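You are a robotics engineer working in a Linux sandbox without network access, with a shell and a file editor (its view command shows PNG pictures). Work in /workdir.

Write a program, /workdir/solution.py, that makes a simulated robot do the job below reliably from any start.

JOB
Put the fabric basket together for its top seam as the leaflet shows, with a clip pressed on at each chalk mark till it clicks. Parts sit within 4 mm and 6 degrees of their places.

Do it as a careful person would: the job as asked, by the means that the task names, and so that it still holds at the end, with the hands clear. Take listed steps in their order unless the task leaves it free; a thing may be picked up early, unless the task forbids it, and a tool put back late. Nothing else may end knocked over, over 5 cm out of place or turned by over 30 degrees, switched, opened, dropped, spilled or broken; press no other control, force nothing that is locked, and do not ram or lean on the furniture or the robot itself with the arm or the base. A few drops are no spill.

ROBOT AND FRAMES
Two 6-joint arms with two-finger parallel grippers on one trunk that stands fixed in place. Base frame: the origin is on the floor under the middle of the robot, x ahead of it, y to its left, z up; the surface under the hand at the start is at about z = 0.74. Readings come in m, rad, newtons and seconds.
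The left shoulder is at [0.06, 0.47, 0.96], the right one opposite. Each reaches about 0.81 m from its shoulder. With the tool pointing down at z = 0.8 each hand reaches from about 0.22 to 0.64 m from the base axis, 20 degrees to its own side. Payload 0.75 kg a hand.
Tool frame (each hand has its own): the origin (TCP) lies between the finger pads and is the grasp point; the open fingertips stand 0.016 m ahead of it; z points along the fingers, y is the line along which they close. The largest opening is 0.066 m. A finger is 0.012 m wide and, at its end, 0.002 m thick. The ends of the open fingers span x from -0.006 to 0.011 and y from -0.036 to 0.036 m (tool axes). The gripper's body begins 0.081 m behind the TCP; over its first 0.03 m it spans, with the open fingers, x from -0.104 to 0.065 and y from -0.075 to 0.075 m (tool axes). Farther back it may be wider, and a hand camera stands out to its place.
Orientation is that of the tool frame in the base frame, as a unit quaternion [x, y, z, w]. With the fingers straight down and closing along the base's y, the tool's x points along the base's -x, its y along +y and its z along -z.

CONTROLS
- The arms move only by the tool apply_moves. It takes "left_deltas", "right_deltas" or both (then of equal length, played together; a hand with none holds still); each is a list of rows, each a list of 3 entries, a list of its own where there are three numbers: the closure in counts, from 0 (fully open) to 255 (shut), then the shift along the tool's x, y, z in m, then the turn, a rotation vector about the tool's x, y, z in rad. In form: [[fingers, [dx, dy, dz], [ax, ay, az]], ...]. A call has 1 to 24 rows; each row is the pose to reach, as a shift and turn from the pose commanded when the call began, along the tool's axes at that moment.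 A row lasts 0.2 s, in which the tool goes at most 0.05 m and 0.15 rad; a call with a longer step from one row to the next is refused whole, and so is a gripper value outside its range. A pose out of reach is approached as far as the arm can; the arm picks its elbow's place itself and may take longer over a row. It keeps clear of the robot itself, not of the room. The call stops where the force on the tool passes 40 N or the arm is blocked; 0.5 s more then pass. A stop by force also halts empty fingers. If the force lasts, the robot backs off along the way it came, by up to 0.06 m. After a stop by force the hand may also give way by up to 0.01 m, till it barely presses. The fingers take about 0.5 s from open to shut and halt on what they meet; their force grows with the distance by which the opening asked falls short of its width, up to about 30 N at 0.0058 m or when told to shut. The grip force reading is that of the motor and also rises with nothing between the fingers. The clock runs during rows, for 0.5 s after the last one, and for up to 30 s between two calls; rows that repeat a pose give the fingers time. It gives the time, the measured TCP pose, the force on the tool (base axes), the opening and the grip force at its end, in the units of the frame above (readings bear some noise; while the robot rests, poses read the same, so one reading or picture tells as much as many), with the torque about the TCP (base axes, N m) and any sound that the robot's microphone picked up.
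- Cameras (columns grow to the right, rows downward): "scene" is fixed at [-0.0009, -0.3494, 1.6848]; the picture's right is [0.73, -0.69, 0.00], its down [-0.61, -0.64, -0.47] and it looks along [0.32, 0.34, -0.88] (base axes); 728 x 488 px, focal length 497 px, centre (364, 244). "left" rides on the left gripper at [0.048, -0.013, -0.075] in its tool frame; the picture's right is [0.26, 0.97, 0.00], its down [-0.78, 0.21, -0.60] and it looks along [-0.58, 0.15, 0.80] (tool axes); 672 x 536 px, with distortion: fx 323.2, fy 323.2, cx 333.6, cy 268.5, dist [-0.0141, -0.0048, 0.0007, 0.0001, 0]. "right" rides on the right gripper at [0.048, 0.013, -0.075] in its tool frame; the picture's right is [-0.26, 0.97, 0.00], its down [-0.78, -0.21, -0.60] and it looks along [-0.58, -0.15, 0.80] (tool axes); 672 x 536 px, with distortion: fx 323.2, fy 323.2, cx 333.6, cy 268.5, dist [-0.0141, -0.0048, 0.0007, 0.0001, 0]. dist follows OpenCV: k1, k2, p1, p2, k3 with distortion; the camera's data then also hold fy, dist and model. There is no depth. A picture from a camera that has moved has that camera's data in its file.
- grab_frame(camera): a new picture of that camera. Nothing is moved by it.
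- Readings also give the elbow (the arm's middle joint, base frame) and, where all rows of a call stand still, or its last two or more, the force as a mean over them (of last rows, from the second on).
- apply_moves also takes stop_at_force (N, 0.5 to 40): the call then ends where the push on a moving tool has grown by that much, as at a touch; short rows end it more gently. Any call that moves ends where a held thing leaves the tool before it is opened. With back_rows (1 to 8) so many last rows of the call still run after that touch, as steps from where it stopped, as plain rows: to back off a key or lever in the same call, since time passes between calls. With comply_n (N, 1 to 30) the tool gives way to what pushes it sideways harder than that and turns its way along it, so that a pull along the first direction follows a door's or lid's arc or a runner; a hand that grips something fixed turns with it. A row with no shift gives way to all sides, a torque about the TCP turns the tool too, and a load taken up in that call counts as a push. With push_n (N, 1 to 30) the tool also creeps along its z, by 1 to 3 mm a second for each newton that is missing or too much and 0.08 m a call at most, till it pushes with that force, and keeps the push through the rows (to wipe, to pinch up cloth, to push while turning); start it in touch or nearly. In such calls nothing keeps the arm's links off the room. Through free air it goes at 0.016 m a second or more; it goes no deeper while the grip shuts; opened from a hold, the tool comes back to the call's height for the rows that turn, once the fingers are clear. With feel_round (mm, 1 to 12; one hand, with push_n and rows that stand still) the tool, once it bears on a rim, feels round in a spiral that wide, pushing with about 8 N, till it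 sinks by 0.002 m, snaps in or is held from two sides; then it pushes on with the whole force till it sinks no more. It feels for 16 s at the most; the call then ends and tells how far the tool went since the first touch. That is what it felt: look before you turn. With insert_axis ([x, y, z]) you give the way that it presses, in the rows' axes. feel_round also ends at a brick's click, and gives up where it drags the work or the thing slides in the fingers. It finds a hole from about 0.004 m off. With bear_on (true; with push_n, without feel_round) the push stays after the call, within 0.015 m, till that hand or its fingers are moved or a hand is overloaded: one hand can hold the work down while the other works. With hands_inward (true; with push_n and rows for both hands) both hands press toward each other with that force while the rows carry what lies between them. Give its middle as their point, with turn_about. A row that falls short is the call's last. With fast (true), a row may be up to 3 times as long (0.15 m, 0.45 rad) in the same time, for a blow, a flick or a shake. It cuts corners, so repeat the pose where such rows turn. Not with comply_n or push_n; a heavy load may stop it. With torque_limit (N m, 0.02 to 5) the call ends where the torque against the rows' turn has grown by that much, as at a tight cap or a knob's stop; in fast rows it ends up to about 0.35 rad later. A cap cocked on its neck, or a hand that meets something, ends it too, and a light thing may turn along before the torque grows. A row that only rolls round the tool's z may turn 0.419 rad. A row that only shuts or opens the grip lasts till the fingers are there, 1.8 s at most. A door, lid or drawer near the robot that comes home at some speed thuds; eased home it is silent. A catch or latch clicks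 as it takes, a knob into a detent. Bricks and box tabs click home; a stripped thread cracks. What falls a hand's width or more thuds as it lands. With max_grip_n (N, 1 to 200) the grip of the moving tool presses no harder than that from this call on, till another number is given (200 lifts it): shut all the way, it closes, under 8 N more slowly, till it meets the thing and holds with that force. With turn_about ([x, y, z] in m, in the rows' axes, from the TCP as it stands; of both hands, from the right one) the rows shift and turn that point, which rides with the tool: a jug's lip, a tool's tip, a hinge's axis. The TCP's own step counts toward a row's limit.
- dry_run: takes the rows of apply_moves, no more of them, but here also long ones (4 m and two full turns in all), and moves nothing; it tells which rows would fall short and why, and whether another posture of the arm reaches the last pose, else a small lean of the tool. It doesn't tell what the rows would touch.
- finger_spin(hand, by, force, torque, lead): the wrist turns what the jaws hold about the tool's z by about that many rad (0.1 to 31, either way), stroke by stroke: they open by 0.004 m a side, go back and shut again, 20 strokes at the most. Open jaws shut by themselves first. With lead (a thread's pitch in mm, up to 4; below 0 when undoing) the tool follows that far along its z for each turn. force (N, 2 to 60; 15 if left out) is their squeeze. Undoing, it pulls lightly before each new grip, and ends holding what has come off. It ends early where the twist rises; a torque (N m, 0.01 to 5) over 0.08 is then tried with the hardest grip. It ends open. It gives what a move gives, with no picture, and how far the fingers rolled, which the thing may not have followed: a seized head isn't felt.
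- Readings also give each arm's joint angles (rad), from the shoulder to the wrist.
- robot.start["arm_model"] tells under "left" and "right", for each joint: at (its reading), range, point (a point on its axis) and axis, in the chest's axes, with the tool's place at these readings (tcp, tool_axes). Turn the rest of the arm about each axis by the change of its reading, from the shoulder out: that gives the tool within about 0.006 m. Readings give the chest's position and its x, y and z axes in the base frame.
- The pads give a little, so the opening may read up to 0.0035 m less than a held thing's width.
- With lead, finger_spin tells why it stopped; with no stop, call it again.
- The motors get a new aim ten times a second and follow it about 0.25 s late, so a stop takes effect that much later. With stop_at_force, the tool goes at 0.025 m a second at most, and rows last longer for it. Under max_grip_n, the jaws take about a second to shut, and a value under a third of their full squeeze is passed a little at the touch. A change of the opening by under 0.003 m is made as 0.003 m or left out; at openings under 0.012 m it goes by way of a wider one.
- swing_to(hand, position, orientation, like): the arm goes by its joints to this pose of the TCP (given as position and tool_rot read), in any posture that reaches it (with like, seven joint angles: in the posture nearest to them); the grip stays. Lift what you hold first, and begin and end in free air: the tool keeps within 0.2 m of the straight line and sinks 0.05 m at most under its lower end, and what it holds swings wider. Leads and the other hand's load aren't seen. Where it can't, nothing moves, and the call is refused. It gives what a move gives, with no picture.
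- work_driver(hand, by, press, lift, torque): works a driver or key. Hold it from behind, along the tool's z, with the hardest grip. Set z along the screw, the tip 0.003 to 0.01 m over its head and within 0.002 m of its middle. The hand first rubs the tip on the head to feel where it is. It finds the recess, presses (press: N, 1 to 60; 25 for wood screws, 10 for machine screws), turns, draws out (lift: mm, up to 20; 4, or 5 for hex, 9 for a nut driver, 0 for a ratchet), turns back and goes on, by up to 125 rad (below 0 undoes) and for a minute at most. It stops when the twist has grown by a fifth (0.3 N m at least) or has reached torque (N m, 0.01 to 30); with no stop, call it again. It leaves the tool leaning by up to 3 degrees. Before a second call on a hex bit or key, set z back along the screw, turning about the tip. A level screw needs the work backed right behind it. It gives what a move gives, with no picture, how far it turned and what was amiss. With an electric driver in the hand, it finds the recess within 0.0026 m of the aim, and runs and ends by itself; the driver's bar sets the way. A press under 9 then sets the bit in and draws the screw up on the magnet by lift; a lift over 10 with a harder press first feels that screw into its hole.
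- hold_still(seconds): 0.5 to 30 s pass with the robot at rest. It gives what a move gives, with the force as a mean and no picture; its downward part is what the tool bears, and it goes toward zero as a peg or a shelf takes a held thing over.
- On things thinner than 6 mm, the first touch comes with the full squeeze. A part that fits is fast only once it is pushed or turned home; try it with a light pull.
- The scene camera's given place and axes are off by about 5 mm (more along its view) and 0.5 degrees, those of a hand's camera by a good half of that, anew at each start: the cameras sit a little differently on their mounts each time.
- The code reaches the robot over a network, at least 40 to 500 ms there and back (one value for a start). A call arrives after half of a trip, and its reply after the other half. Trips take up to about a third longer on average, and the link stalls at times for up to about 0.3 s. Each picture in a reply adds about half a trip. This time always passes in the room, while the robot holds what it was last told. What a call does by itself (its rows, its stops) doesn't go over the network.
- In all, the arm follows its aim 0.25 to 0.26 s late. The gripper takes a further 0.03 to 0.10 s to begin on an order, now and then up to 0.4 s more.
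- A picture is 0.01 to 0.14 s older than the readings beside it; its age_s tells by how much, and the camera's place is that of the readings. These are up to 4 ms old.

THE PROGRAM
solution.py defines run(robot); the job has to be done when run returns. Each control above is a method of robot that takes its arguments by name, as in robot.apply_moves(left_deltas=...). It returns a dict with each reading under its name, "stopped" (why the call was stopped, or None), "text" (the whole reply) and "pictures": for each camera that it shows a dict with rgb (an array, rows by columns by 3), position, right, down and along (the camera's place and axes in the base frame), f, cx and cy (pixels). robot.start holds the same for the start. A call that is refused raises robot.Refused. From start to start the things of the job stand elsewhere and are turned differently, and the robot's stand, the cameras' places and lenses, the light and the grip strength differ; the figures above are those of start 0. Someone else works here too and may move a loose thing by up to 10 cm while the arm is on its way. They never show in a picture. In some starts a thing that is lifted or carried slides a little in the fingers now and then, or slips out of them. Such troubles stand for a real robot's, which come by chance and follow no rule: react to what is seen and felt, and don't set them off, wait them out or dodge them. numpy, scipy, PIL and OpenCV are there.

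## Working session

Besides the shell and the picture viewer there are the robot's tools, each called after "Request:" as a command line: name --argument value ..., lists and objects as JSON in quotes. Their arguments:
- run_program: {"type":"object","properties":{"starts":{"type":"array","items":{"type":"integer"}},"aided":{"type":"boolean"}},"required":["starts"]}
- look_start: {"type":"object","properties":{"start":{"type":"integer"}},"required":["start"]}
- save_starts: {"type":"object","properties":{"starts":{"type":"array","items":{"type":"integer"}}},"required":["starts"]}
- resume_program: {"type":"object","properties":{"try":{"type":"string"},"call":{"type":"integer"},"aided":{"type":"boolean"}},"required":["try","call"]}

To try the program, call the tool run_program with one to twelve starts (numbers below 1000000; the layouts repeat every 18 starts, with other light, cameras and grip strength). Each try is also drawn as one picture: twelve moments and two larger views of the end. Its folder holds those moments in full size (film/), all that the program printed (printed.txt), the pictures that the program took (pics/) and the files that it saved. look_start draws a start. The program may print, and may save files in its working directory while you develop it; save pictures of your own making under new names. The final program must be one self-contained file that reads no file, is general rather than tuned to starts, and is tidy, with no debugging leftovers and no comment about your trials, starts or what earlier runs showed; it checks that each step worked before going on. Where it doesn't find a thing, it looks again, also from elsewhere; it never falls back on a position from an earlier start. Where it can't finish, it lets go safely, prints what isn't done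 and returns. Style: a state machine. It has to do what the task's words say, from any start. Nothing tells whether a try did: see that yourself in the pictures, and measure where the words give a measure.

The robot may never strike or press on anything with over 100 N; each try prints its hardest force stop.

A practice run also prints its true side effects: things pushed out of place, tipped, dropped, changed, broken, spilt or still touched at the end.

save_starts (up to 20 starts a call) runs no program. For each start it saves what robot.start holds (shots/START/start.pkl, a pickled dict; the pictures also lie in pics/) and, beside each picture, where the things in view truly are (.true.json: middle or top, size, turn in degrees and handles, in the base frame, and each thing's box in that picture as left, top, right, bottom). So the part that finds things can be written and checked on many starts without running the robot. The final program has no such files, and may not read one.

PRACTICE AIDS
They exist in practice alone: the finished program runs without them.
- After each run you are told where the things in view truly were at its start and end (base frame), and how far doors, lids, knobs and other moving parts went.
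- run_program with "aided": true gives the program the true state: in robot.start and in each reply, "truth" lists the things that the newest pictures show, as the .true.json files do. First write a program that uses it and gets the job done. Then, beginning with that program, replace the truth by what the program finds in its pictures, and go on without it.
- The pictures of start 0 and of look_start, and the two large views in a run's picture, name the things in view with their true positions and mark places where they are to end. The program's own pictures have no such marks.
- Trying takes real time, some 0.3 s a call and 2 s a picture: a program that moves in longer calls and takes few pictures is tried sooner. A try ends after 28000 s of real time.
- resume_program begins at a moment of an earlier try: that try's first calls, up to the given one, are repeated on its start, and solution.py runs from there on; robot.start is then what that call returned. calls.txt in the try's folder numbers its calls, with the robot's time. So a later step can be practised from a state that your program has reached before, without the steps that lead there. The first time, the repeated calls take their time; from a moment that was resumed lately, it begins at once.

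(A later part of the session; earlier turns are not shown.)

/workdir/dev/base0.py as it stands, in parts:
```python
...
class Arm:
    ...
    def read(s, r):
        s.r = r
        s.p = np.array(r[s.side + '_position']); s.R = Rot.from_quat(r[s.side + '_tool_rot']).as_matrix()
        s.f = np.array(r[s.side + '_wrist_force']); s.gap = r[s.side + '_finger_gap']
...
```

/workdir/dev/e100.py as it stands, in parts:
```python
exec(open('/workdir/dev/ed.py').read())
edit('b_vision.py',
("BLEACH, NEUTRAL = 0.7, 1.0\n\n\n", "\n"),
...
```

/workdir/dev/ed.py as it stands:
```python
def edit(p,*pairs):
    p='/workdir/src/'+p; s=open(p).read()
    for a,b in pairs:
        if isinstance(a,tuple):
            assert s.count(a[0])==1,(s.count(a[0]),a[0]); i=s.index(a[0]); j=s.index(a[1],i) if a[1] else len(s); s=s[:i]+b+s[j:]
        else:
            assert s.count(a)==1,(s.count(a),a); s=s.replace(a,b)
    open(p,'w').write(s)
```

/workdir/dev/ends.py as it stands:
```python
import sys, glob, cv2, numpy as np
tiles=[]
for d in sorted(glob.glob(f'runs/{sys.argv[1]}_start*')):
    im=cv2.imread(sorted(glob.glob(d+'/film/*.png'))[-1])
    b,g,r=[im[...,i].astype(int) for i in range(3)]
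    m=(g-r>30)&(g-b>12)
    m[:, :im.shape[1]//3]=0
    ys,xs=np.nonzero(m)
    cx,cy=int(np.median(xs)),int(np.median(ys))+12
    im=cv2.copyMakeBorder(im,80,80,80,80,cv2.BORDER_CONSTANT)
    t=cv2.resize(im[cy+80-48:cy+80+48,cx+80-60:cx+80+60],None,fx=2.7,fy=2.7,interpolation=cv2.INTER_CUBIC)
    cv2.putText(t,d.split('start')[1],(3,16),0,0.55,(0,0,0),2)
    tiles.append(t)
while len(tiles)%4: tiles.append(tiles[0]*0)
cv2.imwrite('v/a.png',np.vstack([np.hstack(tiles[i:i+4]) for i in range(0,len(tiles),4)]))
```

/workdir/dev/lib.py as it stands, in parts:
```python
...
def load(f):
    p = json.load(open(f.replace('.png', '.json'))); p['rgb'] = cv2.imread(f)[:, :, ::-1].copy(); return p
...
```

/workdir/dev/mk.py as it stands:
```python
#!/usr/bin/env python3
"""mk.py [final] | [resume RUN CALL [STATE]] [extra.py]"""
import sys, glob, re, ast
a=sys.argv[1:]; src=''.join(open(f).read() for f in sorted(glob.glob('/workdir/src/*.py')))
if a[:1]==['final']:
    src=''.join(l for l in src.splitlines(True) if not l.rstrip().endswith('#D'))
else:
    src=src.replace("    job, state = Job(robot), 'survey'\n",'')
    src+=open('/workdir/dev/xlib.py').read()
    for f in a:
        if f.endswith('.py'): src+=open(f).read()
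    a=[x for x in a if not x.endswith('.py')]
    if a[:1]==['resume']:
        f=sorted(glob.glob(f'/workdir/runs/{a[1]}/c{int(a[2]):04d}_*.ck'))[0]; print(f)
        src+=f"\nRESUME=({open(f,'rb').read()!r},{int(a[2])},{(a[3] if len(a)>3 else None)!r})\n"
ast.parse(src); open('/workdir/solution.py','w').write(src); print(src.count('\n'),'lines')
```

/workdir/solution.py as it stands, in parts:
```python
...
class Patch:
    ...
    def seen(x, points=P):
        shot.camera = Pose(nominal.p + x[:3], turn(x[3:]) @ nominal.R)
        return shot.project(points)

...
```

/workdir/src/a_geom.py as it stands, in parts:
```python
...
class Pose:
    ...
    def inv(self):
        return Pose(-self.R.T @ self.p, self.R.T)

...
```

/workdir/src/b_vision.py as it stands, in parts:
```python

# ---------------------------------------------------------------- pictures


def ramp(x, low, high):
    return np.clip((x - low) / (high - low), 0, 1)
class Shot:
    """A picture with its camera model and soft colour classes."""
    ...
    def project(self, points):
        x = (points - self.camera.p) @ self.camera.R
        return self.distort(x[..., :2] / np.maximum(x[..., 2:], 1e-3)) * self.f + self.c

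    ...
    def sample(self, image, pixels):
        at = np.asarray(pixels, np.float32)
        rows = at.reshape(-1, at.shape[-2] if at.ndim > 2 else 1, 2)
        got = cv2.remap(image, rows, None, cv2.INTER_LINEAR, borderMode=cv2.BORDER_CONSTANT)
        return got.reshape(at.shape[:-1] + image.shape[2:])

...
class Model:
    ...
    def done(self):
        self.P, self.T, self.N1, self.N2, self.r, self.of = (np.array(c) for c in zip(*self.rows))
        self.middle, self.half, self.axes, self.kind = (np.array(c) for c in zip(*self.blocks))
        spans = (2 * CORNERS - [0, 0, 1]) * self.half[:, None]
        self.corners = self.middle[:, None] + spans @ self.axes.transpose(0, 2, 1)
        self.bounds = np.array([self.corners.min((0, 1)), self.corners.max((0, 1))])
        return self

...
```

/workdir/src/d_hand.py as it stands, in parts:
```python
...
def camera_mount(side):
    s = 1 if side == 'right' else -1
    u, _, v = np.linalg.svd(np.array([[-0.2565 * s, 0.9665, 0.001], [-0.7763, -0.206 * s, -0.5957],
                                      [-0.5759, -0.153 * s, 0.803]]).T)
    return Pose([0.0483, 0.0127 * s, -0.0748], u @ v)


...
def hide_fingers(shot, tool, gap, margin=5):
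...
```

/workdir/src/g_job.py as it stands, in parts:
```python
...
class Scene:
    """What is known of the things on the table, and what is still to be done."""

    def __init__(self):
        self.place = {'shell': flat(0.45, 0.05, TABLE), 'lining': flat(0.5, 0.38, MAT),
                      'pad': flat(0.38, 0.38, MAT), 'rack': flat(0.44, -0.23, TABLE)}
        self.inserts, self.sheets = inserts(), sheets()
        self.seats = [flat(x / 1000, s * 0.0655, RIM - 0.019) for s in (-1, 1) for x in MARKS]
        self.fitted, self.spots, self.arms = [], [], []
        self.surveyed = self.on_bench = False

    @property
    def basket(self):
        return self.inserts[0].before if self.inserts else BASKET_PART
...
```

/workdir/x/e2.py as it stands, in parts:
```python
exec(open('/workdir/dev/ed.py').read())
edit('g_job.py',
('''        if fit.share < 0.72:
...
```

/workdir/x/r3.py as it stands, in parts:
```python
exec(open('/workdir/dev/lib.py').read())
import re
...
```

```bash
cd /workdir && ls -d runs/*_start* | wc -l; grep -h "##" runs/0[4-6]*_start*/log.txt | sed 's/^\[[0-9]*\] *## //; s/row [0-9]*/row N/; s/[0-9.]\+/N/g' | cut -c1-130 | sort | uniq -c | sort -rn | head -20; echo; cat runs/05[5-9]_start*/printed.txt runs/06[0-7]_start*/printed.txt 2>/dev/null | grep -v "^$" | cut -c1-90 | sort | uniq -c | sort -rn | head -30
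```

```text
258
    917 None snap
     33 stopped in row N (right hand): the force on the tool changed by as much as was asked; the commanded pose now lies on the row's lin
     23 stopped in row N (left hand): the force on the tool changed by as much as was asked; the commanded pose now lies on the row's line
      4 stopped in row N (right hand): the force on the tool passed its limit at N N (the readings are from after the stop); the commanded
      2 stopped in row N (left hand): the held thing left the tool; the commanded pose is now the measured one None
      1 stopped in row N (right hand): the held thing left the tool; the commanded pose is now the measured one None
      1 stopped in row N (left hand): the arm was blocked; the commanded pose is now the measured one None

     18 Setback in survey: the shell is not found
     13 Setback in take_clip: there is no room to take this clip
     10 Setback in lower_sheet: the long stiffener has missed its gap
     10 Setback in check_insert: the pad sat too high
     10 Setback in check_insert: the lining sat too high
      9 Setback in regrip_sheet: out of reach
      9 Setback in lower_sheet: the handle has missed its gap
      4 Setback in take_clip: there is no clip at this spot
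      4 Setback in lower_sheet: it does not go in
      3 recover [('basket s', [0.448, 0.053, 0.79], -99.0, 0, [0.74, 0.84]), ('striped ', [0.448, 
      3 Setback in lower_sheet: the short stiffener has missed its gap
      3 Not done: lining, pad, long stiffener, long stiffener, short stiffener, short stiffener, h
      2 check_insert [('basket s', [0.448, 0.053, 0.79], -99.0, 0, [0.74, 0.84]), ('striped ', [0.
      2 Setback in take_insert: the pad is no longer there
      2 Setback in take_insert: the grip has missed
      2 Setback in put_insert: the part does not hang in the hand as it should
      2 Setback in lower_pad: it does not go in
      2 Setback in lower_lining: it does not go in
      2 Setback in check_insert: the shell is not found
      2 Not done: long stiffener, short stiffener, short stiffener, handle, handle, clip, clip, cl
      1 take_insert [('basket s', [0.449, 0.054, 0.79], -99.0, 0, [0.74, 0.84]), ('striped ', [0.4
      1 start [('basket s', [0.448, 0.053, 0.79], -99.0, 0, [0.74, 0.84]), ('striped ', [0.448, 0.
      1 skew [27.17  1.76  0.  ] rot [ 0.    0.   -1.94] [ 0.03 -0.01  0.  ]
      1 recover [('basket s', [0.449, 0.054, 0.79], -99.0, 0, [0.74, 0.84]), ('striped ', [0.449, 
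      1 blocked out of reach
      1 Traceback (most recent call last):
      1 Setback in take_insert: the lining is no longer there
      1 Setback in take_clip: the arm has fallen short
      1 Setback in recover: stopped in row 14 (left hand): the held thing left the tool; the comma
      1 Setback in put_sheet: the basket is not where it was
```

```bash
cd /workdir && cat > x/e3.py <<'E'
exec(open('/workdir/dev/ed.py').read())
edit('b_vision.py',("- pictures\n\n\ndef ramp","- pictures\n\ndef ramp"))
edit('g_job.py',
('''    """What is known of the things on the table, and what is still to be done."""
''','''    """What is known of the things on the table, and what is still to be done.

    The first places only tell where the search begins: nothing is gripped before it has been seen.
    """
'''))
E
python3 x/e3.py && python3 dev/mk.py final && python3 dev/names.py; awk 'length>120' solution.py; grep -n "DEV\|log(\|draw(\|tell(\|open(\|truth\|#D" solution.py; grep -n "print(" solution.py; grep -n "  # \|^# " solution.py | grep -v -- "-----" | cut -c1-150; tail -n 22 solution.py; cp solution.py keep/final_068.py; cp -r src keep/src_068; python3 -c "print([(s,s%18) for s in range(7628,7628+19*12,19)])"
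```

```text
2195 lines
unused run
unused __mul__
unused __call__
179:                level = np.log(r + 15)
190:                m = np.log(g + 12) / 1.2
1495:    def withdraw(self, arm):
1602:        self.withdraw(arm)
1707:        self.withdraw(arm)
1861:        self.withdraw(arm)
2136:        self.withdraw(arm)
2167:                self.withdraw(arm)
2160:        print('Not done:', ', '.join(self.scene.undone()) or 'parking the hands')
2176:            print(f'Setback in {state}: {trouble}')
254:# What tells the inner side of an outline from its outer side: a colour class and its sign.
693:# A finger in mm of the tool frame, y counted outward from its pad: hulls, then three straight edges.
790:SENSE = {'left': np.array([-1, 1, 1, -1, 1, -1]), 'right': np.ones(6)}  # the robot's sign for each joint
794:STICKING = np.array([0.0026, 0.0102, 0.0078, 0.004, 0.0037, 0.003])  # rad that an aim must lead a joint to move it
795:STIFFNESS = np.array([300, 300, 300, 100, 100, 100])  # N m / rad
1101:# How a clip is put down on its way to being pressed on, the lean of the next grip and its next attitude; best first.
1236:STRETCHED = 0.38  # rad; with the elbow straighter than this, a straight move may bend it the wrong way
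2183:# After a setback: the state to go back to with the part still in the hand, and the one if it has been lost.
            return getattr(self, state if self.setbacks < 9 and self.effort < 60 else 'give_up')()
        except Setback as trouble:
            print(f'Setback in {state}: {trouble}')
            self.setbacks, self.astray = self.setbacks + 1, isinstance(trouble, Astray)
            if state not in ('recover', 'find_basket'):
                self.failed = state
            return 'recover'


# After a setback: the state to go back to with the part still in the hand, and the one if it has been lost.
AGAIN = {'lower_lining': 'put_insert', 'lower_pad': 'put_insert',
         'regrip_sheet': 'put_sheet', 'lower_sheet': 'put_sheet'}
LOST = {'put_insert': 'take_insert', 'lower_lining': 'check_insert', 'lower_pad': 'check_insert',
        'put_basket': 'take_basket', 'put_sheet': 'take_sheet', 'regrip_sheet': 'take_sheet',
        'lower_sheet': 'check_sheet', 'rest_clip': 'take_clip', 'press_clip': 'take_clip'}
NEEDS_BASKET = ('put_insert', 'put_sheet', 'check_sheet', 'press_clip')


def run(robot):
    job, state = Job(robot), 'survey'
    while state:
        state = job.advance(state)
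[(7628, 14), (7647, 15), (7666, 16), (7685, 17), (7704, 0), (7723, 1), (7742, 2), (7761, 3), (7780, 4), (7799, 5), (7818, 6), (7837, 7)]
```

Request:
run_program --starts '[7628,7647,7666,7685,7704,7723,7742,7761,7780,7799,7818,7837]'

```text
start 7628: the program ran to its end; ended at 1194 s after 634 calls; force stops 0; side effects: none; picture: runs/068_start7628/film.png
truly, at the start (base frame, m): basket shell middle [0.482, 0.047, 0.79], turned -90.0 degrees; striped lining middle [0.521, 0.313, 0.796], turned -92.0 degrees; base pad middle [0.371, 0.319, 0.765], turned -92.0 degrees; long stiffener middle [0.573, -0.198, 0.794], turned -90.0 degrees; short stiffener middle [0.572, -0.35, 0.777], turned -90.0 degrees; basket handle middle [0.469, -0.188, 0.8], turned -90.0 degrees; long stiffener middle [0.523, -0.198, 0.794], turned -90.0 degrees; short stiffener middle [0.522, -0.35, 0.777], turned -90.0 degrees; basket handle middle [0.469, -0.332, 0.8], turned -90.0 degrees; binding clip middle [0.392, -0.165, 0.764], turned 85.0 degrees; binding clip middle [0.409, -0.23, 0.769], turned -90.0 degrees; binding clip middle [0.409, -0.29, 0.769], turned -90.0 degrees; binding clip middle [0.492, -0.349, 0.764], turned 76.0 degrees; binding clip middle [0.349, -0.17, 0.769], turned -90.0 degrees; binding clip middle [0.325, -0.227, 0.764], turned 145.0 degrees; binding clip middle [0.292, -0.304, 0.749], turned 81.0 degrees
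truly, at the end (base frame, m): basket shell middle [0.45, -0.524, 0.79], turned -179.0 degrees; striped lining middle [0.45, -0.524, 0.792], turned -179.0 degrees; base pad middle [0.449, -0.525, 0.765], turned 1.0 degrees; long stiffener middle [0.452, -0.589, 0.79], turned -179.0 degrees; short stiffener middle [0.36, -0.526, 0.773], turned -89.0 degrees; basket handle middle [0.359, -0.525, 0.854], turned -89.0 degrees; long stiffener middle [0.449, -0.459, 0.79], turned 1.0 degrees; basket handle middle [0.539, -0.521, 0.854], turned -88.0 degrees; binding clip middle [0.47, -0.459, 0.838], turned 0.0 degrees; binding clip middle [0.386, -0.46, 0.838], turned -179.0 degrees; binding clip middle [0.472, -0.589, 0.838], turned -179.0 degrees; binding clip middle [0.388, -0.59, 0.838], turned -179.0 degrees; binding clip middle [0.512, -0.458, 0.838], turned -179.0 degrees; binding clip middle [0.428, -0.459, 0.838], turned 1.0 degrees; binding clip middle [0.514, -0.588, 0.838], turned -179.0 degrees; binding clip middle [0.43, -0.59, 0.838], turned -179.0 degrees
Setback in lower_sheet: it does not go in

start 7647: the program ran to its end; ended at 1225 s after 628 calls; force stops 0; side effects: none; picture: runs/068_start7647/film.png
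truly, at the start (base frame, m): basket shell middle [0.437, 0.062, 0.79], turned -99.0 degrees; striped lining middle [0.485, 0.391, 0.796], turned -91.0 degrees; base pad middle [0.317, 0.342, 0.765], turned 108.0 degrees; long stiffener middle [0.523, -0.148, 0.794], turned -90.0 degrees; short stiffener middle [0.522, -0.3, 0.777], turned -90.0 degrees; basket handle middle [0.419, -0.138, 0.8], turned -90.0 degrees; long stiffener middle [0.473, -0.148, 0.794], turned -90.0 degrees; short stiffener middle [0.472, -0.3, 0.777], turned -90.0 degrees; basket handle middle [0.419, -0.282, 0.8], turned -90.0 degrees; binding clip middle [0.347, -0.031, 0.756], turned 130.0 degrees; binding clip middle [0.342, -0.139, 0.764], turned 77.0 degrees; binding clip middle [0.359, -0.24, 0.769], turned -90.0 degrees; binding clip middle [0.392, -0.294, 0.764], turned -153.0 degrees; binding clip middle [0.238, -0.062, 0.756], turned 3.0 degrees; binding clip middle [0.236, -0.134, 0.756], turned 114.0 degrees; binding clip middle [0.283, -0.183, 0.764], turned -125.0 degrees
truly, at the end (base frame, m): basket shell middle [0.456, -0.469, 0.79], turned 179.0 degrees; striped lining middle [0.456, -0.469, 0.792], turned -1.0 degrees; base pad middle [0.454, -0.469, 0.765], turned 179.0 degrees; long stiffener middle [0.455, -0.534, 0.79], turned 179.0 degrees; short stiffener middle [0.365, -0.468, 0.773], turned -91.0 degrees; basket handle middle [0.366, -0.468, 0.854], turned -91.0 degrees; long stiffener middle [0.457, -0.404, 0.79], turned -1.0 degrees; basket handle middle [0.547, -0.47, 0.854], turned -91.0 degrees; binding clip middle [0.478, -0.405, 0.838], turned 178.0 degrees; binding clip middle [0.394, -0.403, 0.838], turned 179.0 degrees; binding clip middle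 [0.476, -0.535, 0.838], turned 179.0 degrees; binding clip middle [0.392, -0.533, 0.838], turned 179.0 degrees; binding clip middle [0.52, -0.405, 0.838], turned 179.0 degrees; binding clip middle [0.436, -0.404, 0.838], turned 179.0 degrees; binding clip middle [0.518, -0.536, 0.838], turned 179.0 degrees; binding clip middle [0.434, -0.534, 0.838], turned 179.0 degrees

start 7666: the program ran to its end; ended at 1375 s after 665 calls; force stops 0; side effects: none; picture: runs/068_start7666/film.png
truly, at the start (base frame, m): basket shell middle [0.485, 0.013, 0.79], turned -77.0 degrees; striped lining middle [0.531, 0.32, 0.796], turned -90.0 degrees; base pad middle [0.366, 0.41, 0.765], turned -67.0 degrees; long stiffener middle [0.573, -0.198, 0.794], turned -90.0 degrees; short stiffener middle [0.572, -0.35, 0.777], turned -90.0 degrees; basket handle middle [0.469, -0.188, 0.8], turned -90.0 degrees; long stiffener middle [0.523, -0.198, 0.794], turned -90.0 degrees; short stiffener middle [0.522, -0.35, 0.777], turned -90.0 degrees; basket handle middle [0.469, -0.332, 0.8], turned -90.0 degrees; binding clip middle [0.431, -0.179, 0.764], turned 59.0 degrees; binding clip middle [0.379, -0.242, 0.764], turned 93.0 degrees; binding clip middle [0.409, -0.29, 0.769], turned -90.0 degrees; binding clip middle [0.409, -0.35, 0.769], turned -90.0 degrees; binding clip middle [0.304, -0.037, 0.749], turned -170.0 degrees; binding clip middle [0.324, -0.259, 0.764], turned 151.0 degrees; binding clip middle [0.316, -0.326, 0.764], turned 172.0 degrees
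truly, at the end (base frame, m): basket shell middle [0.449, -0.52, 0.79], turned 0.0 degrees; striped lining middle [0.449, -0.52, 0.792], turned 1.0 degrees; base pad middle [0.449, -0.518, 0.765], turned -179.0 degrees; long stiffener middle [0.449, -0.585, 0.79], turned -179.0 degrees; short stiffener middle [0.359, -0.521, 0.773], turned -89.0 degrees; basket handle middle [0.359, -0.521, 0.854], turned -89.0 degrees; long stiffener middle [0.449, -0.454, 0.79], turned 0.0 degrees; basket handle middle [0.54, -0.518, 0.854], turned -89.0 degrees; binding clip middle [0.469, -0.454, 0.838], turned -180.0 degrees; binding clip middle [0.385, -0.455, 0.838], turned -180.0 degrees; binding clip middle [0.47, -0.585, 0.838], turned 179.0 degrees; binding clip middle [0.386, -0.585, 0.838], turned 0.0 degrees; binding clip middle [0.511, -0.454, 0.838], turned -180.0 degrees; binding clip middle [0.427, -0.455, 0.838], turned 0.0 degrees; binding clip middle [0.512, -0.584, 0.838], turned 0.0 degrees; binding clip middle [0.428, -0.585, 0.838], turned 0.0 degrees

start 7685: the program ran to its end; ended at 1204 s after 617 calls; force stops 0; side effects: none; picture: runs/068_start7685/film.png
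truly, at the start (base frame, m): basket shell middle [0.485, 0.048, 0.79], turned -86.0 degrees; striped lining middle [0.562, 0.321, 0.796], turned -86.0 degrees; base pad middle [0.381, 0.315, 0.765], turned -88.0 degrees; long stiffener middle [0.573, -0.198, 0.794], turned -90.0 degrees; short stiffener middle [0.572, -0.35, 0.777], turned -90.0 degrees; basket handle middle [0.469, -0.188, 0.8], turned -90.0 degrees; long stiffener middle [0.523, -0.198, 0.794], turned -90.0 degrees; short stiffener middle [0.522, -0.35, 0.777], turned -90.0 degrees; basket handle middle [0.469, -0.332, 0.8], turned -90.0 degrees; binding clip middle [0.423, -0.09, 0.756], turned -5.0 degrees; binding clip middle [0.409, -0.23, 0.769], turned -90.0 degrees; binding clip middle [0.409, -0.29, 0.769], turned -90.0 degrees; binding clip middle [0.409, -0.35, 0.769], turned -90.0 degrees; binding clip middle [0.332, -0.121, 0.764], turned -142.0 degrees; binding clip middle [0.39, -0.161, 0.764], turned 41.0 degrees; binding clip middle [0.286, -0.263, 0.747], turned 120.0 degrees
truly, at the end (base frame, m): basket shell middle [0.447, -0.522, 0.79], turned -2.0 degrees; striped lining middle [0.447, -0.521, 0.792], turned -2.0 degrees; base pad middle [0.448, -0.52, 0.765], turned -2.0 degrees; long stiffener middle [0.445, -0.587, 0.79], turned 178.0 degrees; short stiffener middle [0.357, -0.518, 0.773], turned -92.0 degrees; basket handle middle [0.358, -0.517, 0.854], turned -92.0 degrees; long stiffener middle [0.45, -0.457, 0.79], turned -2.0 degrees; basket handle middle [0.536, -0.524, 0.854], turned -92.0 degrees; binding clip middle [0.513, -0.459, 0.838], turned -3.0 degrees; binding clip middle [0.507, -0.589, 0.838], turned -2.0 degrees; binding clip middle [0.465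, -0.588, 0.838], turned 178.0 degrees; binding clip middle [0.381, -0.584, 0.838], turned -3.0 degrees; binding clip middle [0.471, -0.457, 0.838], turned -2.0 degrees; binding clip middle [0.429, -0.456, 0.838], turned -2.0 degrees; binding clip middle [0.387, -0.454, 0.838], turned 177.0 degrees; binding clip middle [0.423, -0.586, 0.838], turned -2.0 degrees
Setback in take_clip: there is no room to take this clip

start 7704: the program ran to its end; ended at 1100 s after 557 calls; force stops 0; side effects: none; picture: runs/068_start7704/film.png
truly, at the start (base frame, m): basket shell middle [0.435, 0.065, 0.79], turned -92.0 degrees; striped lining middle [0.47, 0.367, 0.796], turned -99.0 degrees; base pad middle [0.322, 0.39, 0.765], turned -99.0 degrees; long stiffener middle [0.523, -0.148, 0.794], turned -90.0 degrees; short stiffener middle [0.522, -0.3, 0.777], turned -90.0 degrees; basket handle middle [0.419, -0.138, 0.8], turned -90.0 degrees; long stiffener middle [0.473, -0.148, 0.794], turned -90.0 degrees; short stiffener middle [0.472, -0.3, 0.777], turned -90.0 degrees; basket handle middle [0.419, -0.282, 0.8], turned -90.0 degrees; binding clip middle [0.325, 0.012, 0.749], turned -173.0 degrees; binding clip middle [0.335, -0.157, 0.764], turned 87.0 degrees; binding clip middle [0.359, -0.24, 0.769], turned -90.0 degrees; binding clip middle [0.367, -0.354, 0.764], turned 47.0 degrees; binding clip middle [0.245, -0.09, 0.756], turned -21.0 degrees; binding clip middle [0.25, -0.223, 0.756], turned 94.0 degrees; binding clip middle [0.279, -0.244, 0.764], turned -5.0 degrees
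truly, at the end (base frame, m): basket shell middle [0.454, -0.472, 0.79], turned 179.0 degrees; striped lining middle [0.454, -0.472, 0.792], turned 0.0 degrees; base pad middle [0.453, -0.471, 0.765], turned 180.0 degrees; long stiffener middle [0.454, -0.537, 0.79], turned 180.0 degrees; basket handle middle [0.363, -0.471, 0.854], turned -91.0 degrees; long stiffener middle [0.455, -0.407, 0.79], turned -1.0 degrees; basket handle middle [0.545, -0.472, 0.854], turned -91.0 degrees; binding clip middle [0.518, -0.407, 0.838], turned 179.0 degrees; binding clip middle [0.434, -0.407, 0.838], turned -1.0 degrees; binding clip middle [0.474, -0.537, 0.838], turned 179.0 degrees; binding clip middle [0.476, -0.407, 0.838], turned 179.0 degrees; binding clip middle [0.392, -0.406, 0.838], turned -180.0 degrees; binding clip middle [0.516, -0.538, 0.838], turned -1.0 degrees; binding clip middle [0.432, -0.537, 0.838], turned 180.0 degrees; basket parts board middle [0.397, 0.378, 0.744], turned -99.0 degrees; basket parts board middle [0.402, -0.211, 0.756], turned -90.0 degrees

start 7723: the program ran to its end; ended at 1140 s after 575 calls; force stops 0; side effects: none; picture: runs/068_start7723/film.png
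truly, at the start (base frame, m): basket shell middle [0.415, 0.081, 0.79], turned -77.0 degrees; striped lining middle [0.517, 0.458, 0.796], turned 120.0 degrees; base pad middle [0.334, 0.374, 0.765], turned -89.0 degrees; long stiffener middle [0.523, -0.148, 0.794], turned -90.0 degrees; short stiffener middle [0.522, -0.3, 0.777], turned -90.0 degrees; basket handle middle [0.419, -0.138, 0.8], turned -90.0 degrees; long stiffener middle [0.473, -0.148, 0.794], turned -90.0 degrees; short stiffener middle [0.472, -0.3, 0.777], turned -90.0 degrees; basket handle middle [0.419, -0.282, 0.8], turned -90.0 degrees; binding clip middle [0.391, -0.085, 0.764], turned 34.0 degrees; binding clip middle [0.359, -0.18, 0.769], turned -90.0 degrees; binding clip middle [0.359, -0.24, 0.769], turned -90.0 degrees; binding clip middle [0.386, -0.314, 0.764], turned 15.0 degrees; binding clip middle [0.338, -0.126, 0.764], turned -26.0 degrees; binding clip middle [0.317, -0.21, 0.764], turned -76.0 degrees; binding clip middle [0.299, -0.24, 0.769], turned -90.0 degrees
truly, at the end (base frame, m): basket shell middle [0.506, -0.473, 0.79], turned 1.0 degrees; striped lining middle [0.505, -0.473, 0.792], turned 1.0 degrees; base pad middle [0.506, -0.474, 0.765], turned 1.0 degrees; long stiffener middle [0.506, -0.538, 0.79], turned -179.0 degrees; basket handle middle [0.416, -0.476, 0.854], turned -89.0 degrees; long stiffener middle [0.504, -0.408, 0.79], turned 1.0 degrees; basket handle middle [0.596, -0.47, 0.854], turned -89.0 degrees; binding clip middle [0.567, -0.407, 0.838], turned 1.0 degrees; binding clip middle [0.483, -0.408, 0.838], turned 1.0 degrees; binding clip middle [0.528, -0.538, 0.838], turned -179.0 degrees; binding clip middle [0.486, -0.538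, 0.838], turned 0.0 degrees; binding clip middle [0.525, -0.408, 0.838], turned -179.0 degrees; binding clip middle [0.441, -0.409, 0.838], turned -179.0 degrees; binding clip middle [0.57, -0.537, 0.838], turned -179.0 degrees; binding clip middle [0.444, -0.539, 0.838], turned -180.0 degrees; basket parts board middle [0.41, 0.375, 0.744], turned -89.0 degrees
Setback in take_insert: the pad is no longer there

start 7742: the program ran to its end; ended at 1117 s after 567 calls; force stops 0; side effects: none; picture: runs/068_start7742/film.png
truly, at the start (base frame, m): basket shell middle [0.48, 0.038, 0.79], turned -73.0 degrees; striped lining middle [0.566, 0.418, 0.796], turned 138.0 degrees; base pad middle [0.379, 0.324, 0.765], turned -88.0 degrees; long stiffener middle [0.573, -0.198, 0.794], turned -90.0 degrees; short stiffener middle [0.572, -0.35, 0.777], turned -90.0 degrees; basket handle middle [0.469, -0.188, 0.8], turned -90.0 degrees; long stiffener middle [0.523, -0.198, 0.794], turned -90.0 degrees; short stiffener middle [0.522, -0.35, 0.777], turned -90.0 degrees; basket handle middle [0.469, -0.332, 0.8], turned -90.0 degrees; binding clip middle [0.38, -0.143, 0.764], turned -95.0 degrees; binding clip middle [0.409, -0.23, 0.769], turned -90.0 degrees; binding clip middle [0.409, -0.29, 0.769], turned -90.0 degrees; binding clip middle [0.375, -0.361, 0.764], turned 151.0 degrees; binding clip middle [0.322, -0.127, 0.764], turned 158.0 degrees; binding clip middle [0.319, -0.228, 0.764], turned -168.0 degrees; binding clip middle [0.292, -0.294, 0.749], turned -92.0 degrees
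truly, at the end (base frame, m): basket shell middle [0.443, -0.517, 0.79], turned 0.0 degrees; striped lining middle [0.444, -0.517, 0.792], turned 180.0 degrees; base pad middle [0.445, -0.518, 0.765], turned 0.0 degrees; long stiffener middle [0.444, -0.582, 0.79], turned -180.0 degrees; short stiffener middle [0.353, -0.517, 0.773], turned -90.0 degrees; basket handle middle [0.353, -0.517, 0.854], turned -90.0 degrees; long stiffener middle [0.444, -0.452, 0.79], turned 0.0 degrees; basket handle middle [0.533, -0.517, 0.854], turned -90.0 degrees; binding clip middle [0.464, -0.452, 0.838], turned 180.0 degrees; binding clip middle [0.38, -0.452, 0.838], turned 179.0 degrees; binding clip middle [0.464, -0.582, 0.838], turned 180.0 degrees; binding clip middle [0.422, -0.582, 0.838], turned 0.0 degrees; binding clip middle [0.506, -0.452, 0.838], turned 0.0 degrees; binding clip middle [0.422, -0.452, 0.838], turned 0.0 degrees; binding clip middle [0.506, -0.583, 0.838], turned 180.0 degrees; basket parts board middle [0.455, 0.326, 0.744], turned -88.0 degrees

start 7761: the program ran to its end; ended at 1210 s after 606 calls; force stops 0; side effects: none; picture: runs/068_start7761/film.png
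truly, at the start (base frame, m): basket shell middle [0.44, 0.083, 0.79], turned -84.0 degrees; striped lining middle [0.49, 0.365, 0.796], turned -94.0 degrees; base pad middle [0.301, 0.312, 0.765], turned -103.0 degrees; long stiffener middle [0.523, -0.148, 0.794], turned -90.0 degrees; short stiffener middle [0.522, -0.3, 0.777], turned -90.0 degrees; basket handle middle [0.419, -0.138, 0.8], turned -90.0 degrees; long stiffener middle [0.473, -0.148, 0.794], turned -90.0 degrees; short stiffener middle [0.472, -0.3, 0.777], turned -90.0 degrees; basket handle middle [0.419, -0.282, 0.8], turned -90.0 degrees; binding clip middle [0.433, -0.039, 0.747], turned -86.0 degrees; binding clip middle [0.376, -0.163, 0.764], turned 92.0 degrees; binding clip middle [0.359, -0.24, 0.769], turned -90.0 degrees; binding clip middle [0.393, -0.305, 0.764], turned -20.0 degrees; binding clip middle [0.296, -0.015, 0.747], turned 164.0 degrees; binding clip middle [0.325, -0.196, 0.764], turned 14.0 degrees; binding clip middle [0.279, -0.213, 0.764], turned -127.0 degrees
truly, at the end (base frame, m): basket shell middle [0.457, -0.469, 0.79], turned 1.0 degrees; striped lining middle [0.456, -0.469, 0.792], turned 1.0 degrees; base pad middle [0.456, -0.468, 0.765], turned -179.0 degrees; long stiffener middle [0.458, -0.534, 0.79], turned -179.0 degrees; short stiffener middle [0.366, -0.47, 0.773], turned -89.0 degrees; basket handle middle [0.367, -0.47, 0.854], turned -89.0 degrees; long stiffener middle [0.456, -0.403, 0.79], turned 1.0 degrees; basket handle middle [0.547, -0.466, 0.854], turned -89.0 degrees; binding clip middle [0.476, -0.403, 0.838], turned -179.0 degrees; binding clip middle [0.434, -0.404, 0.838], turned 0.0 degrees; binding clip middle [0.479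, -0.534, 0.838], turned 1.0 degrees; binding clip middle [0.395, -0.535, 0.838], turned 1.0 degrees; binding clip middle [0.518, -0.403, 0.838], turned 0.0 degrees; binding clip middle [0.521, -0.533, 0.838], turned 1.0 degrees; binding clip middle [0.392, -0.405, 0.838], turned -179.0 degrees; binding clip middle [0.437, -0.534, 0.838], turned 1.0 degrees

start 7780: the program ran to its end; ended at 1019 s after 535 calls; force stops 0; side effects: none; picture: runs/068_start7780/film.png
truly, at the start (base frame, m): basket shell middle [0.496, 0.076, 0.79], turned -76.0 degrees; striped lining middle [0.571, 0.364, 0.796], turned -93.0 degrees; base pad middle [0.421, 0.373, 0.765], turned -93.0 degrees; long stiffener middle [0.623, -0.148, 0.794], turned -90.0 degrees; short stiffener middle [0.622, -0.3, 0.777], turned -90.0 degrees; basket handle middle [0.519, -0.138, 0.8], turned -90.0 degrees; long stiffener middle [0.573, -0.148, 0.794], turned -90.0 degrees; short stiffener middle [0.572, -0.3, 0.777], turned -90.0 degrees; basket handle middle [0.519, -0.282, 0.8], turned -90.0 degrees; binding clip middle [0.46, -0.078, 0.764], turned -126.0 degrees; binding clip middle [0.459, -0.18, 0.769], turned -90.0 degrees; binding clip middle [0.459, -0.24, 0.769], turned -90.0 degrees; binding clip middle [0.439, -0.27, 0.764], turned -6.0 degrees; binding clip middle [0.333, -0.074, 0.756], turned -166.0 degrees; binding clip middle [0.419, -0.15, 0.764], turned 92.0 degrees; binding clip middle [0.376, -0.198, 0.764], turned -93.0 degrees
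truly, at the end (base frame, m): basket shell middle [0.455, -0.472, 0.79], turned -180.0 degrees; striped lining middle [0.455, -0.472, 0.792], turned -180.0 degrees; base pad middle [0.454, -0.473, 0.765], turned 0.0 degrees; long stiffener middle [0.456, -0.537, 0.79], turned 0.0 degrees; short stiffener middle [0.365, -0.471, 0.773], turned 90.0 degrees; basket handle middle [0.366, -0.471, 0.854], turned 90.0 degrees; long stiffener middle [0.454, -0.407, 0.79], turned 0.0 degrees; basket handle middle [0.544, -0.471, 0.854], turned -90.0 degrees; binding clip middle [0.476, -0.407, 0.838], turned -180.0 degrees; binding clip middle [0.518, -0.537, 0.838], turned 0.0 degrees; binding clip middle [0.476, -0.537, 0.838], turned 0.0 degrees; binding clip middle [0.518, -0.406, 0.838], turned -180.0 degrees; binding clip middle [0.434, -0.407, 0.838], turned 0.0 degrees; binding clip middle [0.392, -0.407, 0.838], turned 180.0 degrees; binding clip middle [0.434, -0.537, 0.838], turned 180.0 degrees; basket parts board middle [0.497, 0.368, 0.744], turned -93.0 degrees

start 7799: the program ran to its end; ended at 1309 s after 667 calls; force stops 0; side effects: none; picture: runs/068_start7799/film.png
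truly, at the start (base frame, m): basket shell middle [0.488, 0.072, 0.79], turned -96.0 degrees; striped lining middle [0.579, 0.353, 0.796], turned -70.0 degrees; base pad middle [0.415, 0.352, 0.765], turned -89.0 degrees; long stiffener middle [0.623, -0.148, 0.794], turned -90.0 degrees; short stiffener middle [0.622, -0.3, 0.777], turned -90.0 degrees; basket handle middle [0.519, -0.138, 0.8], turned -90.0 degrees; long stiffener middle [0.573, -0.148, 0.794], turned -90.0 degrees; short stiffener middle [0.572, -0.3, 0.777], turned -90.0 degrees; basket handle middle [0.519, -0.282, 0.8], turned -90.0 degrees; binding clip middle [0.42, -0.041, 0.749], turned -8.0 degrees; binding clip middle [0.415, -0.158, 0.764], turned 161.0 degrees; binding clip middle [0.459, -0.24, 0.769], turned -90.0 degrees; binding clip middle [0.4, -0.346, 0.764], turned 162.0 degrees; binding clip middle [0.344, -0.044, 0.756], turned -108.0 degrees; binding clip middle [0.339, -0.182, 0.756], turned 92.0 degrees; binding clip middle [0.38, -0.206, 0.764], turned -1.0 degrees
truly, at the end (base frame, m): basket shell middle [0.436, -0.469, 0.79], turned 179.0 degrees; striped lining middle [0.436, -0.469, 0.792], turned 179.0 degrees; base pad middle [0.435, -0.469, 0.765], turned 179.0 degrees; long stiffener middle [0.435, -0.534, 0.79], turned -1.0 degrees; basket handle middle [0.346, -0.467, 0.854], turned 89.0 degrees; long stiffener middle [0.437, -0.404, 0.79], turned -1.0 degrees; basket handle middle [0.527, -0.47, 0.854], turned -91.0 degrees; binding clip middle [0.459, -0.404, 0.838], turned -1.0 degrees; binding clip middle [0.417, -0.403, 0.838], turned -1.0 degrees; binding clip middle [0.456, -0.534, 0.838], turned -2.0 degrees; binding clip middle [0.501, -0.405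, 0.838], turned -1.0 degrees; binding clip middle [0.375, -0.402, 0.838], turned -2.0 degrees; binding clip middle [0.498, -0.535, 0.838], turned -1.0 degrees; binding clip middle [0.414, -0.533, 0.838], turned -2.0 degrees; basket parts board middle [0.491, 0.353, 0.744], turned -89.0 degrees; basket parts board middle [0.505, -0.21, 0.756], turned -90.0 degrees
Setback in take_insert: the grip has missed

start 7818: the program ran to its end; ended at 1371 s after 696 calls; force stops 0; side effects: none; picture: runs/068_start7818/film.png
truly, at the start (base frame, m): basket shell middle [0.507, 0.08, 0.79], turned -90.0 degrees; striped lining middle [0.583, 0.353, 0.796], turned -88.0 degrees; base pad middle [0.415, 0.32, 0.765], turned -88.0 degrees; long stiffener middle [0.623, -0.148, 0.794], turned -90.0 degrees; short stiffener middle [0.622, -0.3, 0.777], turned -90.0 degrees; basket handle middle [0.519, -0.138, 0.8], turned -90.0 degrees; long stiffener middle [0.573, -0.148, 0.794], turned -90.0 degrees; short stiffener middle [0.572, -0.3, 0.777], turned -90.0 degrees; basket handle middle [0.519, -0.282, 0.8], turned -90.0 degrees; binding clip middle [0.51, -0.043, 0.756], turned -77.0 degrees; binding clip middle [0.48, -0.132, 0.764], turned -98.0 degrees; binding clip middle [0.459, -0.24, 0.769], turned -90.0 degrees; binding clip middle [0.436, -0.31, 0.764], turned 20.0 degrees; binding clip middle [0.43, -0.019, 0.748], turned 3.0 degrees; binding clip middle [0.343, -0.172, 0.749], turned -60.0 degrees; binding clip middle [0.366, -0.219, 0.764], turned 135.0 degrees
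truly, at the end (base frame, m): basket shell middle [0.439, -0.469, 0.79], turned 180.0 degrees; striped lining middle [0.439, -0.469, 0.792], turned -180.0 degrees; base pad middle [0.438, -0.469, 0.765], turned -180.0 degrees; long stiffener middle [0.438, -0.535, 0.79], turned 0.0 degrees; short stiffener middle [0.349, -0.469, 0.773], turned -90.0 degrees; basket handle middle [0.35, -0.47, 0.854], turned 90.0 degrees; long stiffener middle [0.44, -0.405, 0.79], turned 0.0 degrees; basket handle middle [0.53, -0.469, 0.854], turned -90.0 degrees; binding clip middle [0.502, -0.404, 0.838], turned 180.0 degrees; binding clip middle [0.418, -0.404, 0.838], turned 180.0 degrees; binding clip middle [0.46, -0.535, 0.838], turned 179.0 degrees; binding clip middle [0.376, -0.534, 0.838], turned -1.0 degrees; binding clip middle [0.46, -0.404, 0.838], turned 0.0 degrees; binding clip middle [0.376, -0.404, 0.838], turned 180.0 degrees; binding clip middle [0.502, -0.535, 0.838], turned -180.0 degrees; binding clip middle [0.418, -0.534, 0.838], turned 0.0 degrees
Setback in lower_sheet: the short stiffener has missed its gap

start 7837: the program ran to its end; ended at 1119 s after 555 calls; force stops 0; side effects: none; picture: runs/068_start7837/film.png
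truly, at the start (base frame, m): basket shell middle [0.428, 0.07, 0.79], turned -85.0 degrees; striped lining middle [0.475, 0.358, 0.796], turned -97.0 degrees; base pad middle [0.326, 0.375, 0.765], turned -97.0 degrees; long stiffener middle [0.523, -0.148, 0.794], turned -90.0 degrees; short stiffener middle [0.522, -0.3, 0.777], turned -90.0 degrees; basket handle middle [0.419, -0.138, 0.8], turned -90.0 degrees; long stiffener middle [0.473, -0.148, 0.794], turned -90.0 degrees; short stiffener middle [0.472, -0.3, 0.777], turned -90.0 degrees; basket handle middle [0.419, -0.282, 0.8], turned -90.0 degrees; binding clip middle [0.359, -0.12, 0.769], turned -90.0 degrees; binding clip middle [0.338, -0.159, 0.764], turned -159.0 degrees; binding clip middle [0.359, -0.24, 0.769], turned -90.0 degrees; binding clip middle [0.327, -0.346, 0.764], turned -47.0 degrees; binding clip middle [0.299, -0.12, 0.769], turned -90.0 degrees; binding clip middle [0.277, -0.205, 0.764], turned 118.0 degrees; binding clip middle [0.299, -0.24, 0.769], turned -90.0 degrees
truly, at the end (base frame, m): basket shell middle [0.483, -0.466, 0.79], turned 0.0 degrees; striped lining middle [0.483, -0.465, 0.792], turned 180.0 degrees; base pad middle [0.484, -0.464, 0.765], turned 180.0 degrees; long stiffener middle [0.483, -0.53, 0.79], turned 180.0 degrees; short stiffener middle [0.393, -0.464, 0.773], turned -90.0 degrees; basket handle middle [0.393, -0.465, 0.854], turned -90.0 degrees; long stiffener middle [0.484, -0.4, 0.79], turned 0.0 degrees; basket handle middle [0.574, -0.465, 0.854], turned -90.0 degrees; binding clip middle [0.505, -0.401, 0.838], turned 180.0 degrees; binding clip middle [0.463, -0.4, 0.838], turned 179.0 degrees; binding clip middle [0.504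, -0.531, 0.838], turned 179.0 degrees; binding clip middle [0.462, -0.531, 0.838], turned 179.0 degrees; binding clip middle [0.547, -0.401, 0.838], turned -1.0 degrees; binding clip middle [0.421, -0.4, 0.838], turned 180.0 degrees; binding clip middle [0.546, -0.531, 0.838], turned 179.0 degrees; binding clip middle [0.42, -0.53, 0.838], turned 0.0 degrees
```

```bash
cd /workdir; python3 dev/ends.py 068; cmp solution.py keep/final_068.py && echo same; for r in 7704 7742 7780 7799; do ls runs/068_start$r/film | tail -n 4 | tr '\n' ' '; grep -c -i snap runs/068_start$r/calls.txt; done; tail -n 5 runs/068_start7704/calls.txt | cut -c1-200
```

```text
same
08_714s.png 09_835s.png 10_979s.png 11_1100s.png 0
08_727s.png 09_850s.png 10_1000s.png 11_1117s.png 0
08_654s.png 09_768s.png 10_900s.png 11_1019s.png 0
08_772s.png 09_906s.png 10_1119s.png 11_1309s.png 0
553 1092.7 s apply_moves
554 1094.0 s apply_moves
555 1095.7 s apply_moves
556 1097.0 s apply_moves
557 1099.7 s apply_moves
```

View /workdir/v/a.png

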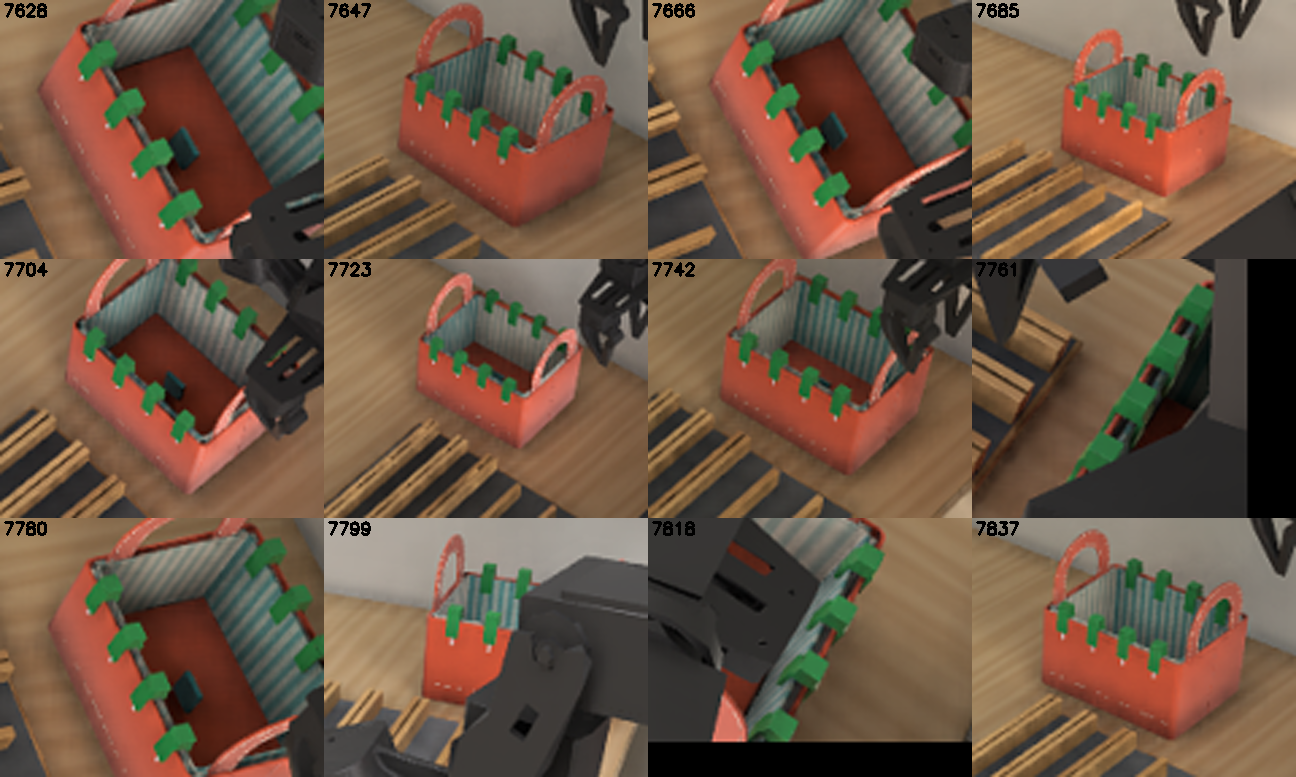

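```bash
cd /workdir && cat > x/v8.py <<'E'
exec(open('/workdir/dev/lib.py').read())
want={7704:(0.390,-0.537),7742:(0.380,-0.582),7780:(0.392,-0.537),7799:(0.372,-0.532)}
ims=[]
for s,(x,y) in want.items():
    fs=sorted(glob.glob(f'runs/068_start{s}/pics/*right.png'),key=lambda f:int(os.path.basename(f).split('_')[0]))
    got=0
    for f in fs[::-1]:
        sh=Shot(load(f)); P=np.array([[x,y,0.84]]); at=sh.project(P)[0]; d=(P[0]-sh.camera.p)@sh.camera.R[:,2]
        tool=sh.camera*camera_mount('right').inv(); hide_fingers(sh,tool,0.014)
        if d>0.05 and 50<at[0]<620 and 50<at[1]<490 and sh.sample(sh.free,at[None])[0]>0.9:
            im=cv2.imread(f); cv2.circle(im,tuple(at.astype(int).tolist()),45,(0,255,255),2)
            cv2.putText(im,f'{s} {os.path.basename(f)} of {os.path.basename(fs[-1])}',(5,25),0,0.7,(0,255,255),2); ims.append(cv2.resize(im,None,fx=0.8,fy=0.8)); break
cv2.imwrite('v/a.png',np.vstack([np.hstack(ims[:2]),np.hstack(ims[2:])]))
E
python3 x/v8.py
```

```text
(no output)
```

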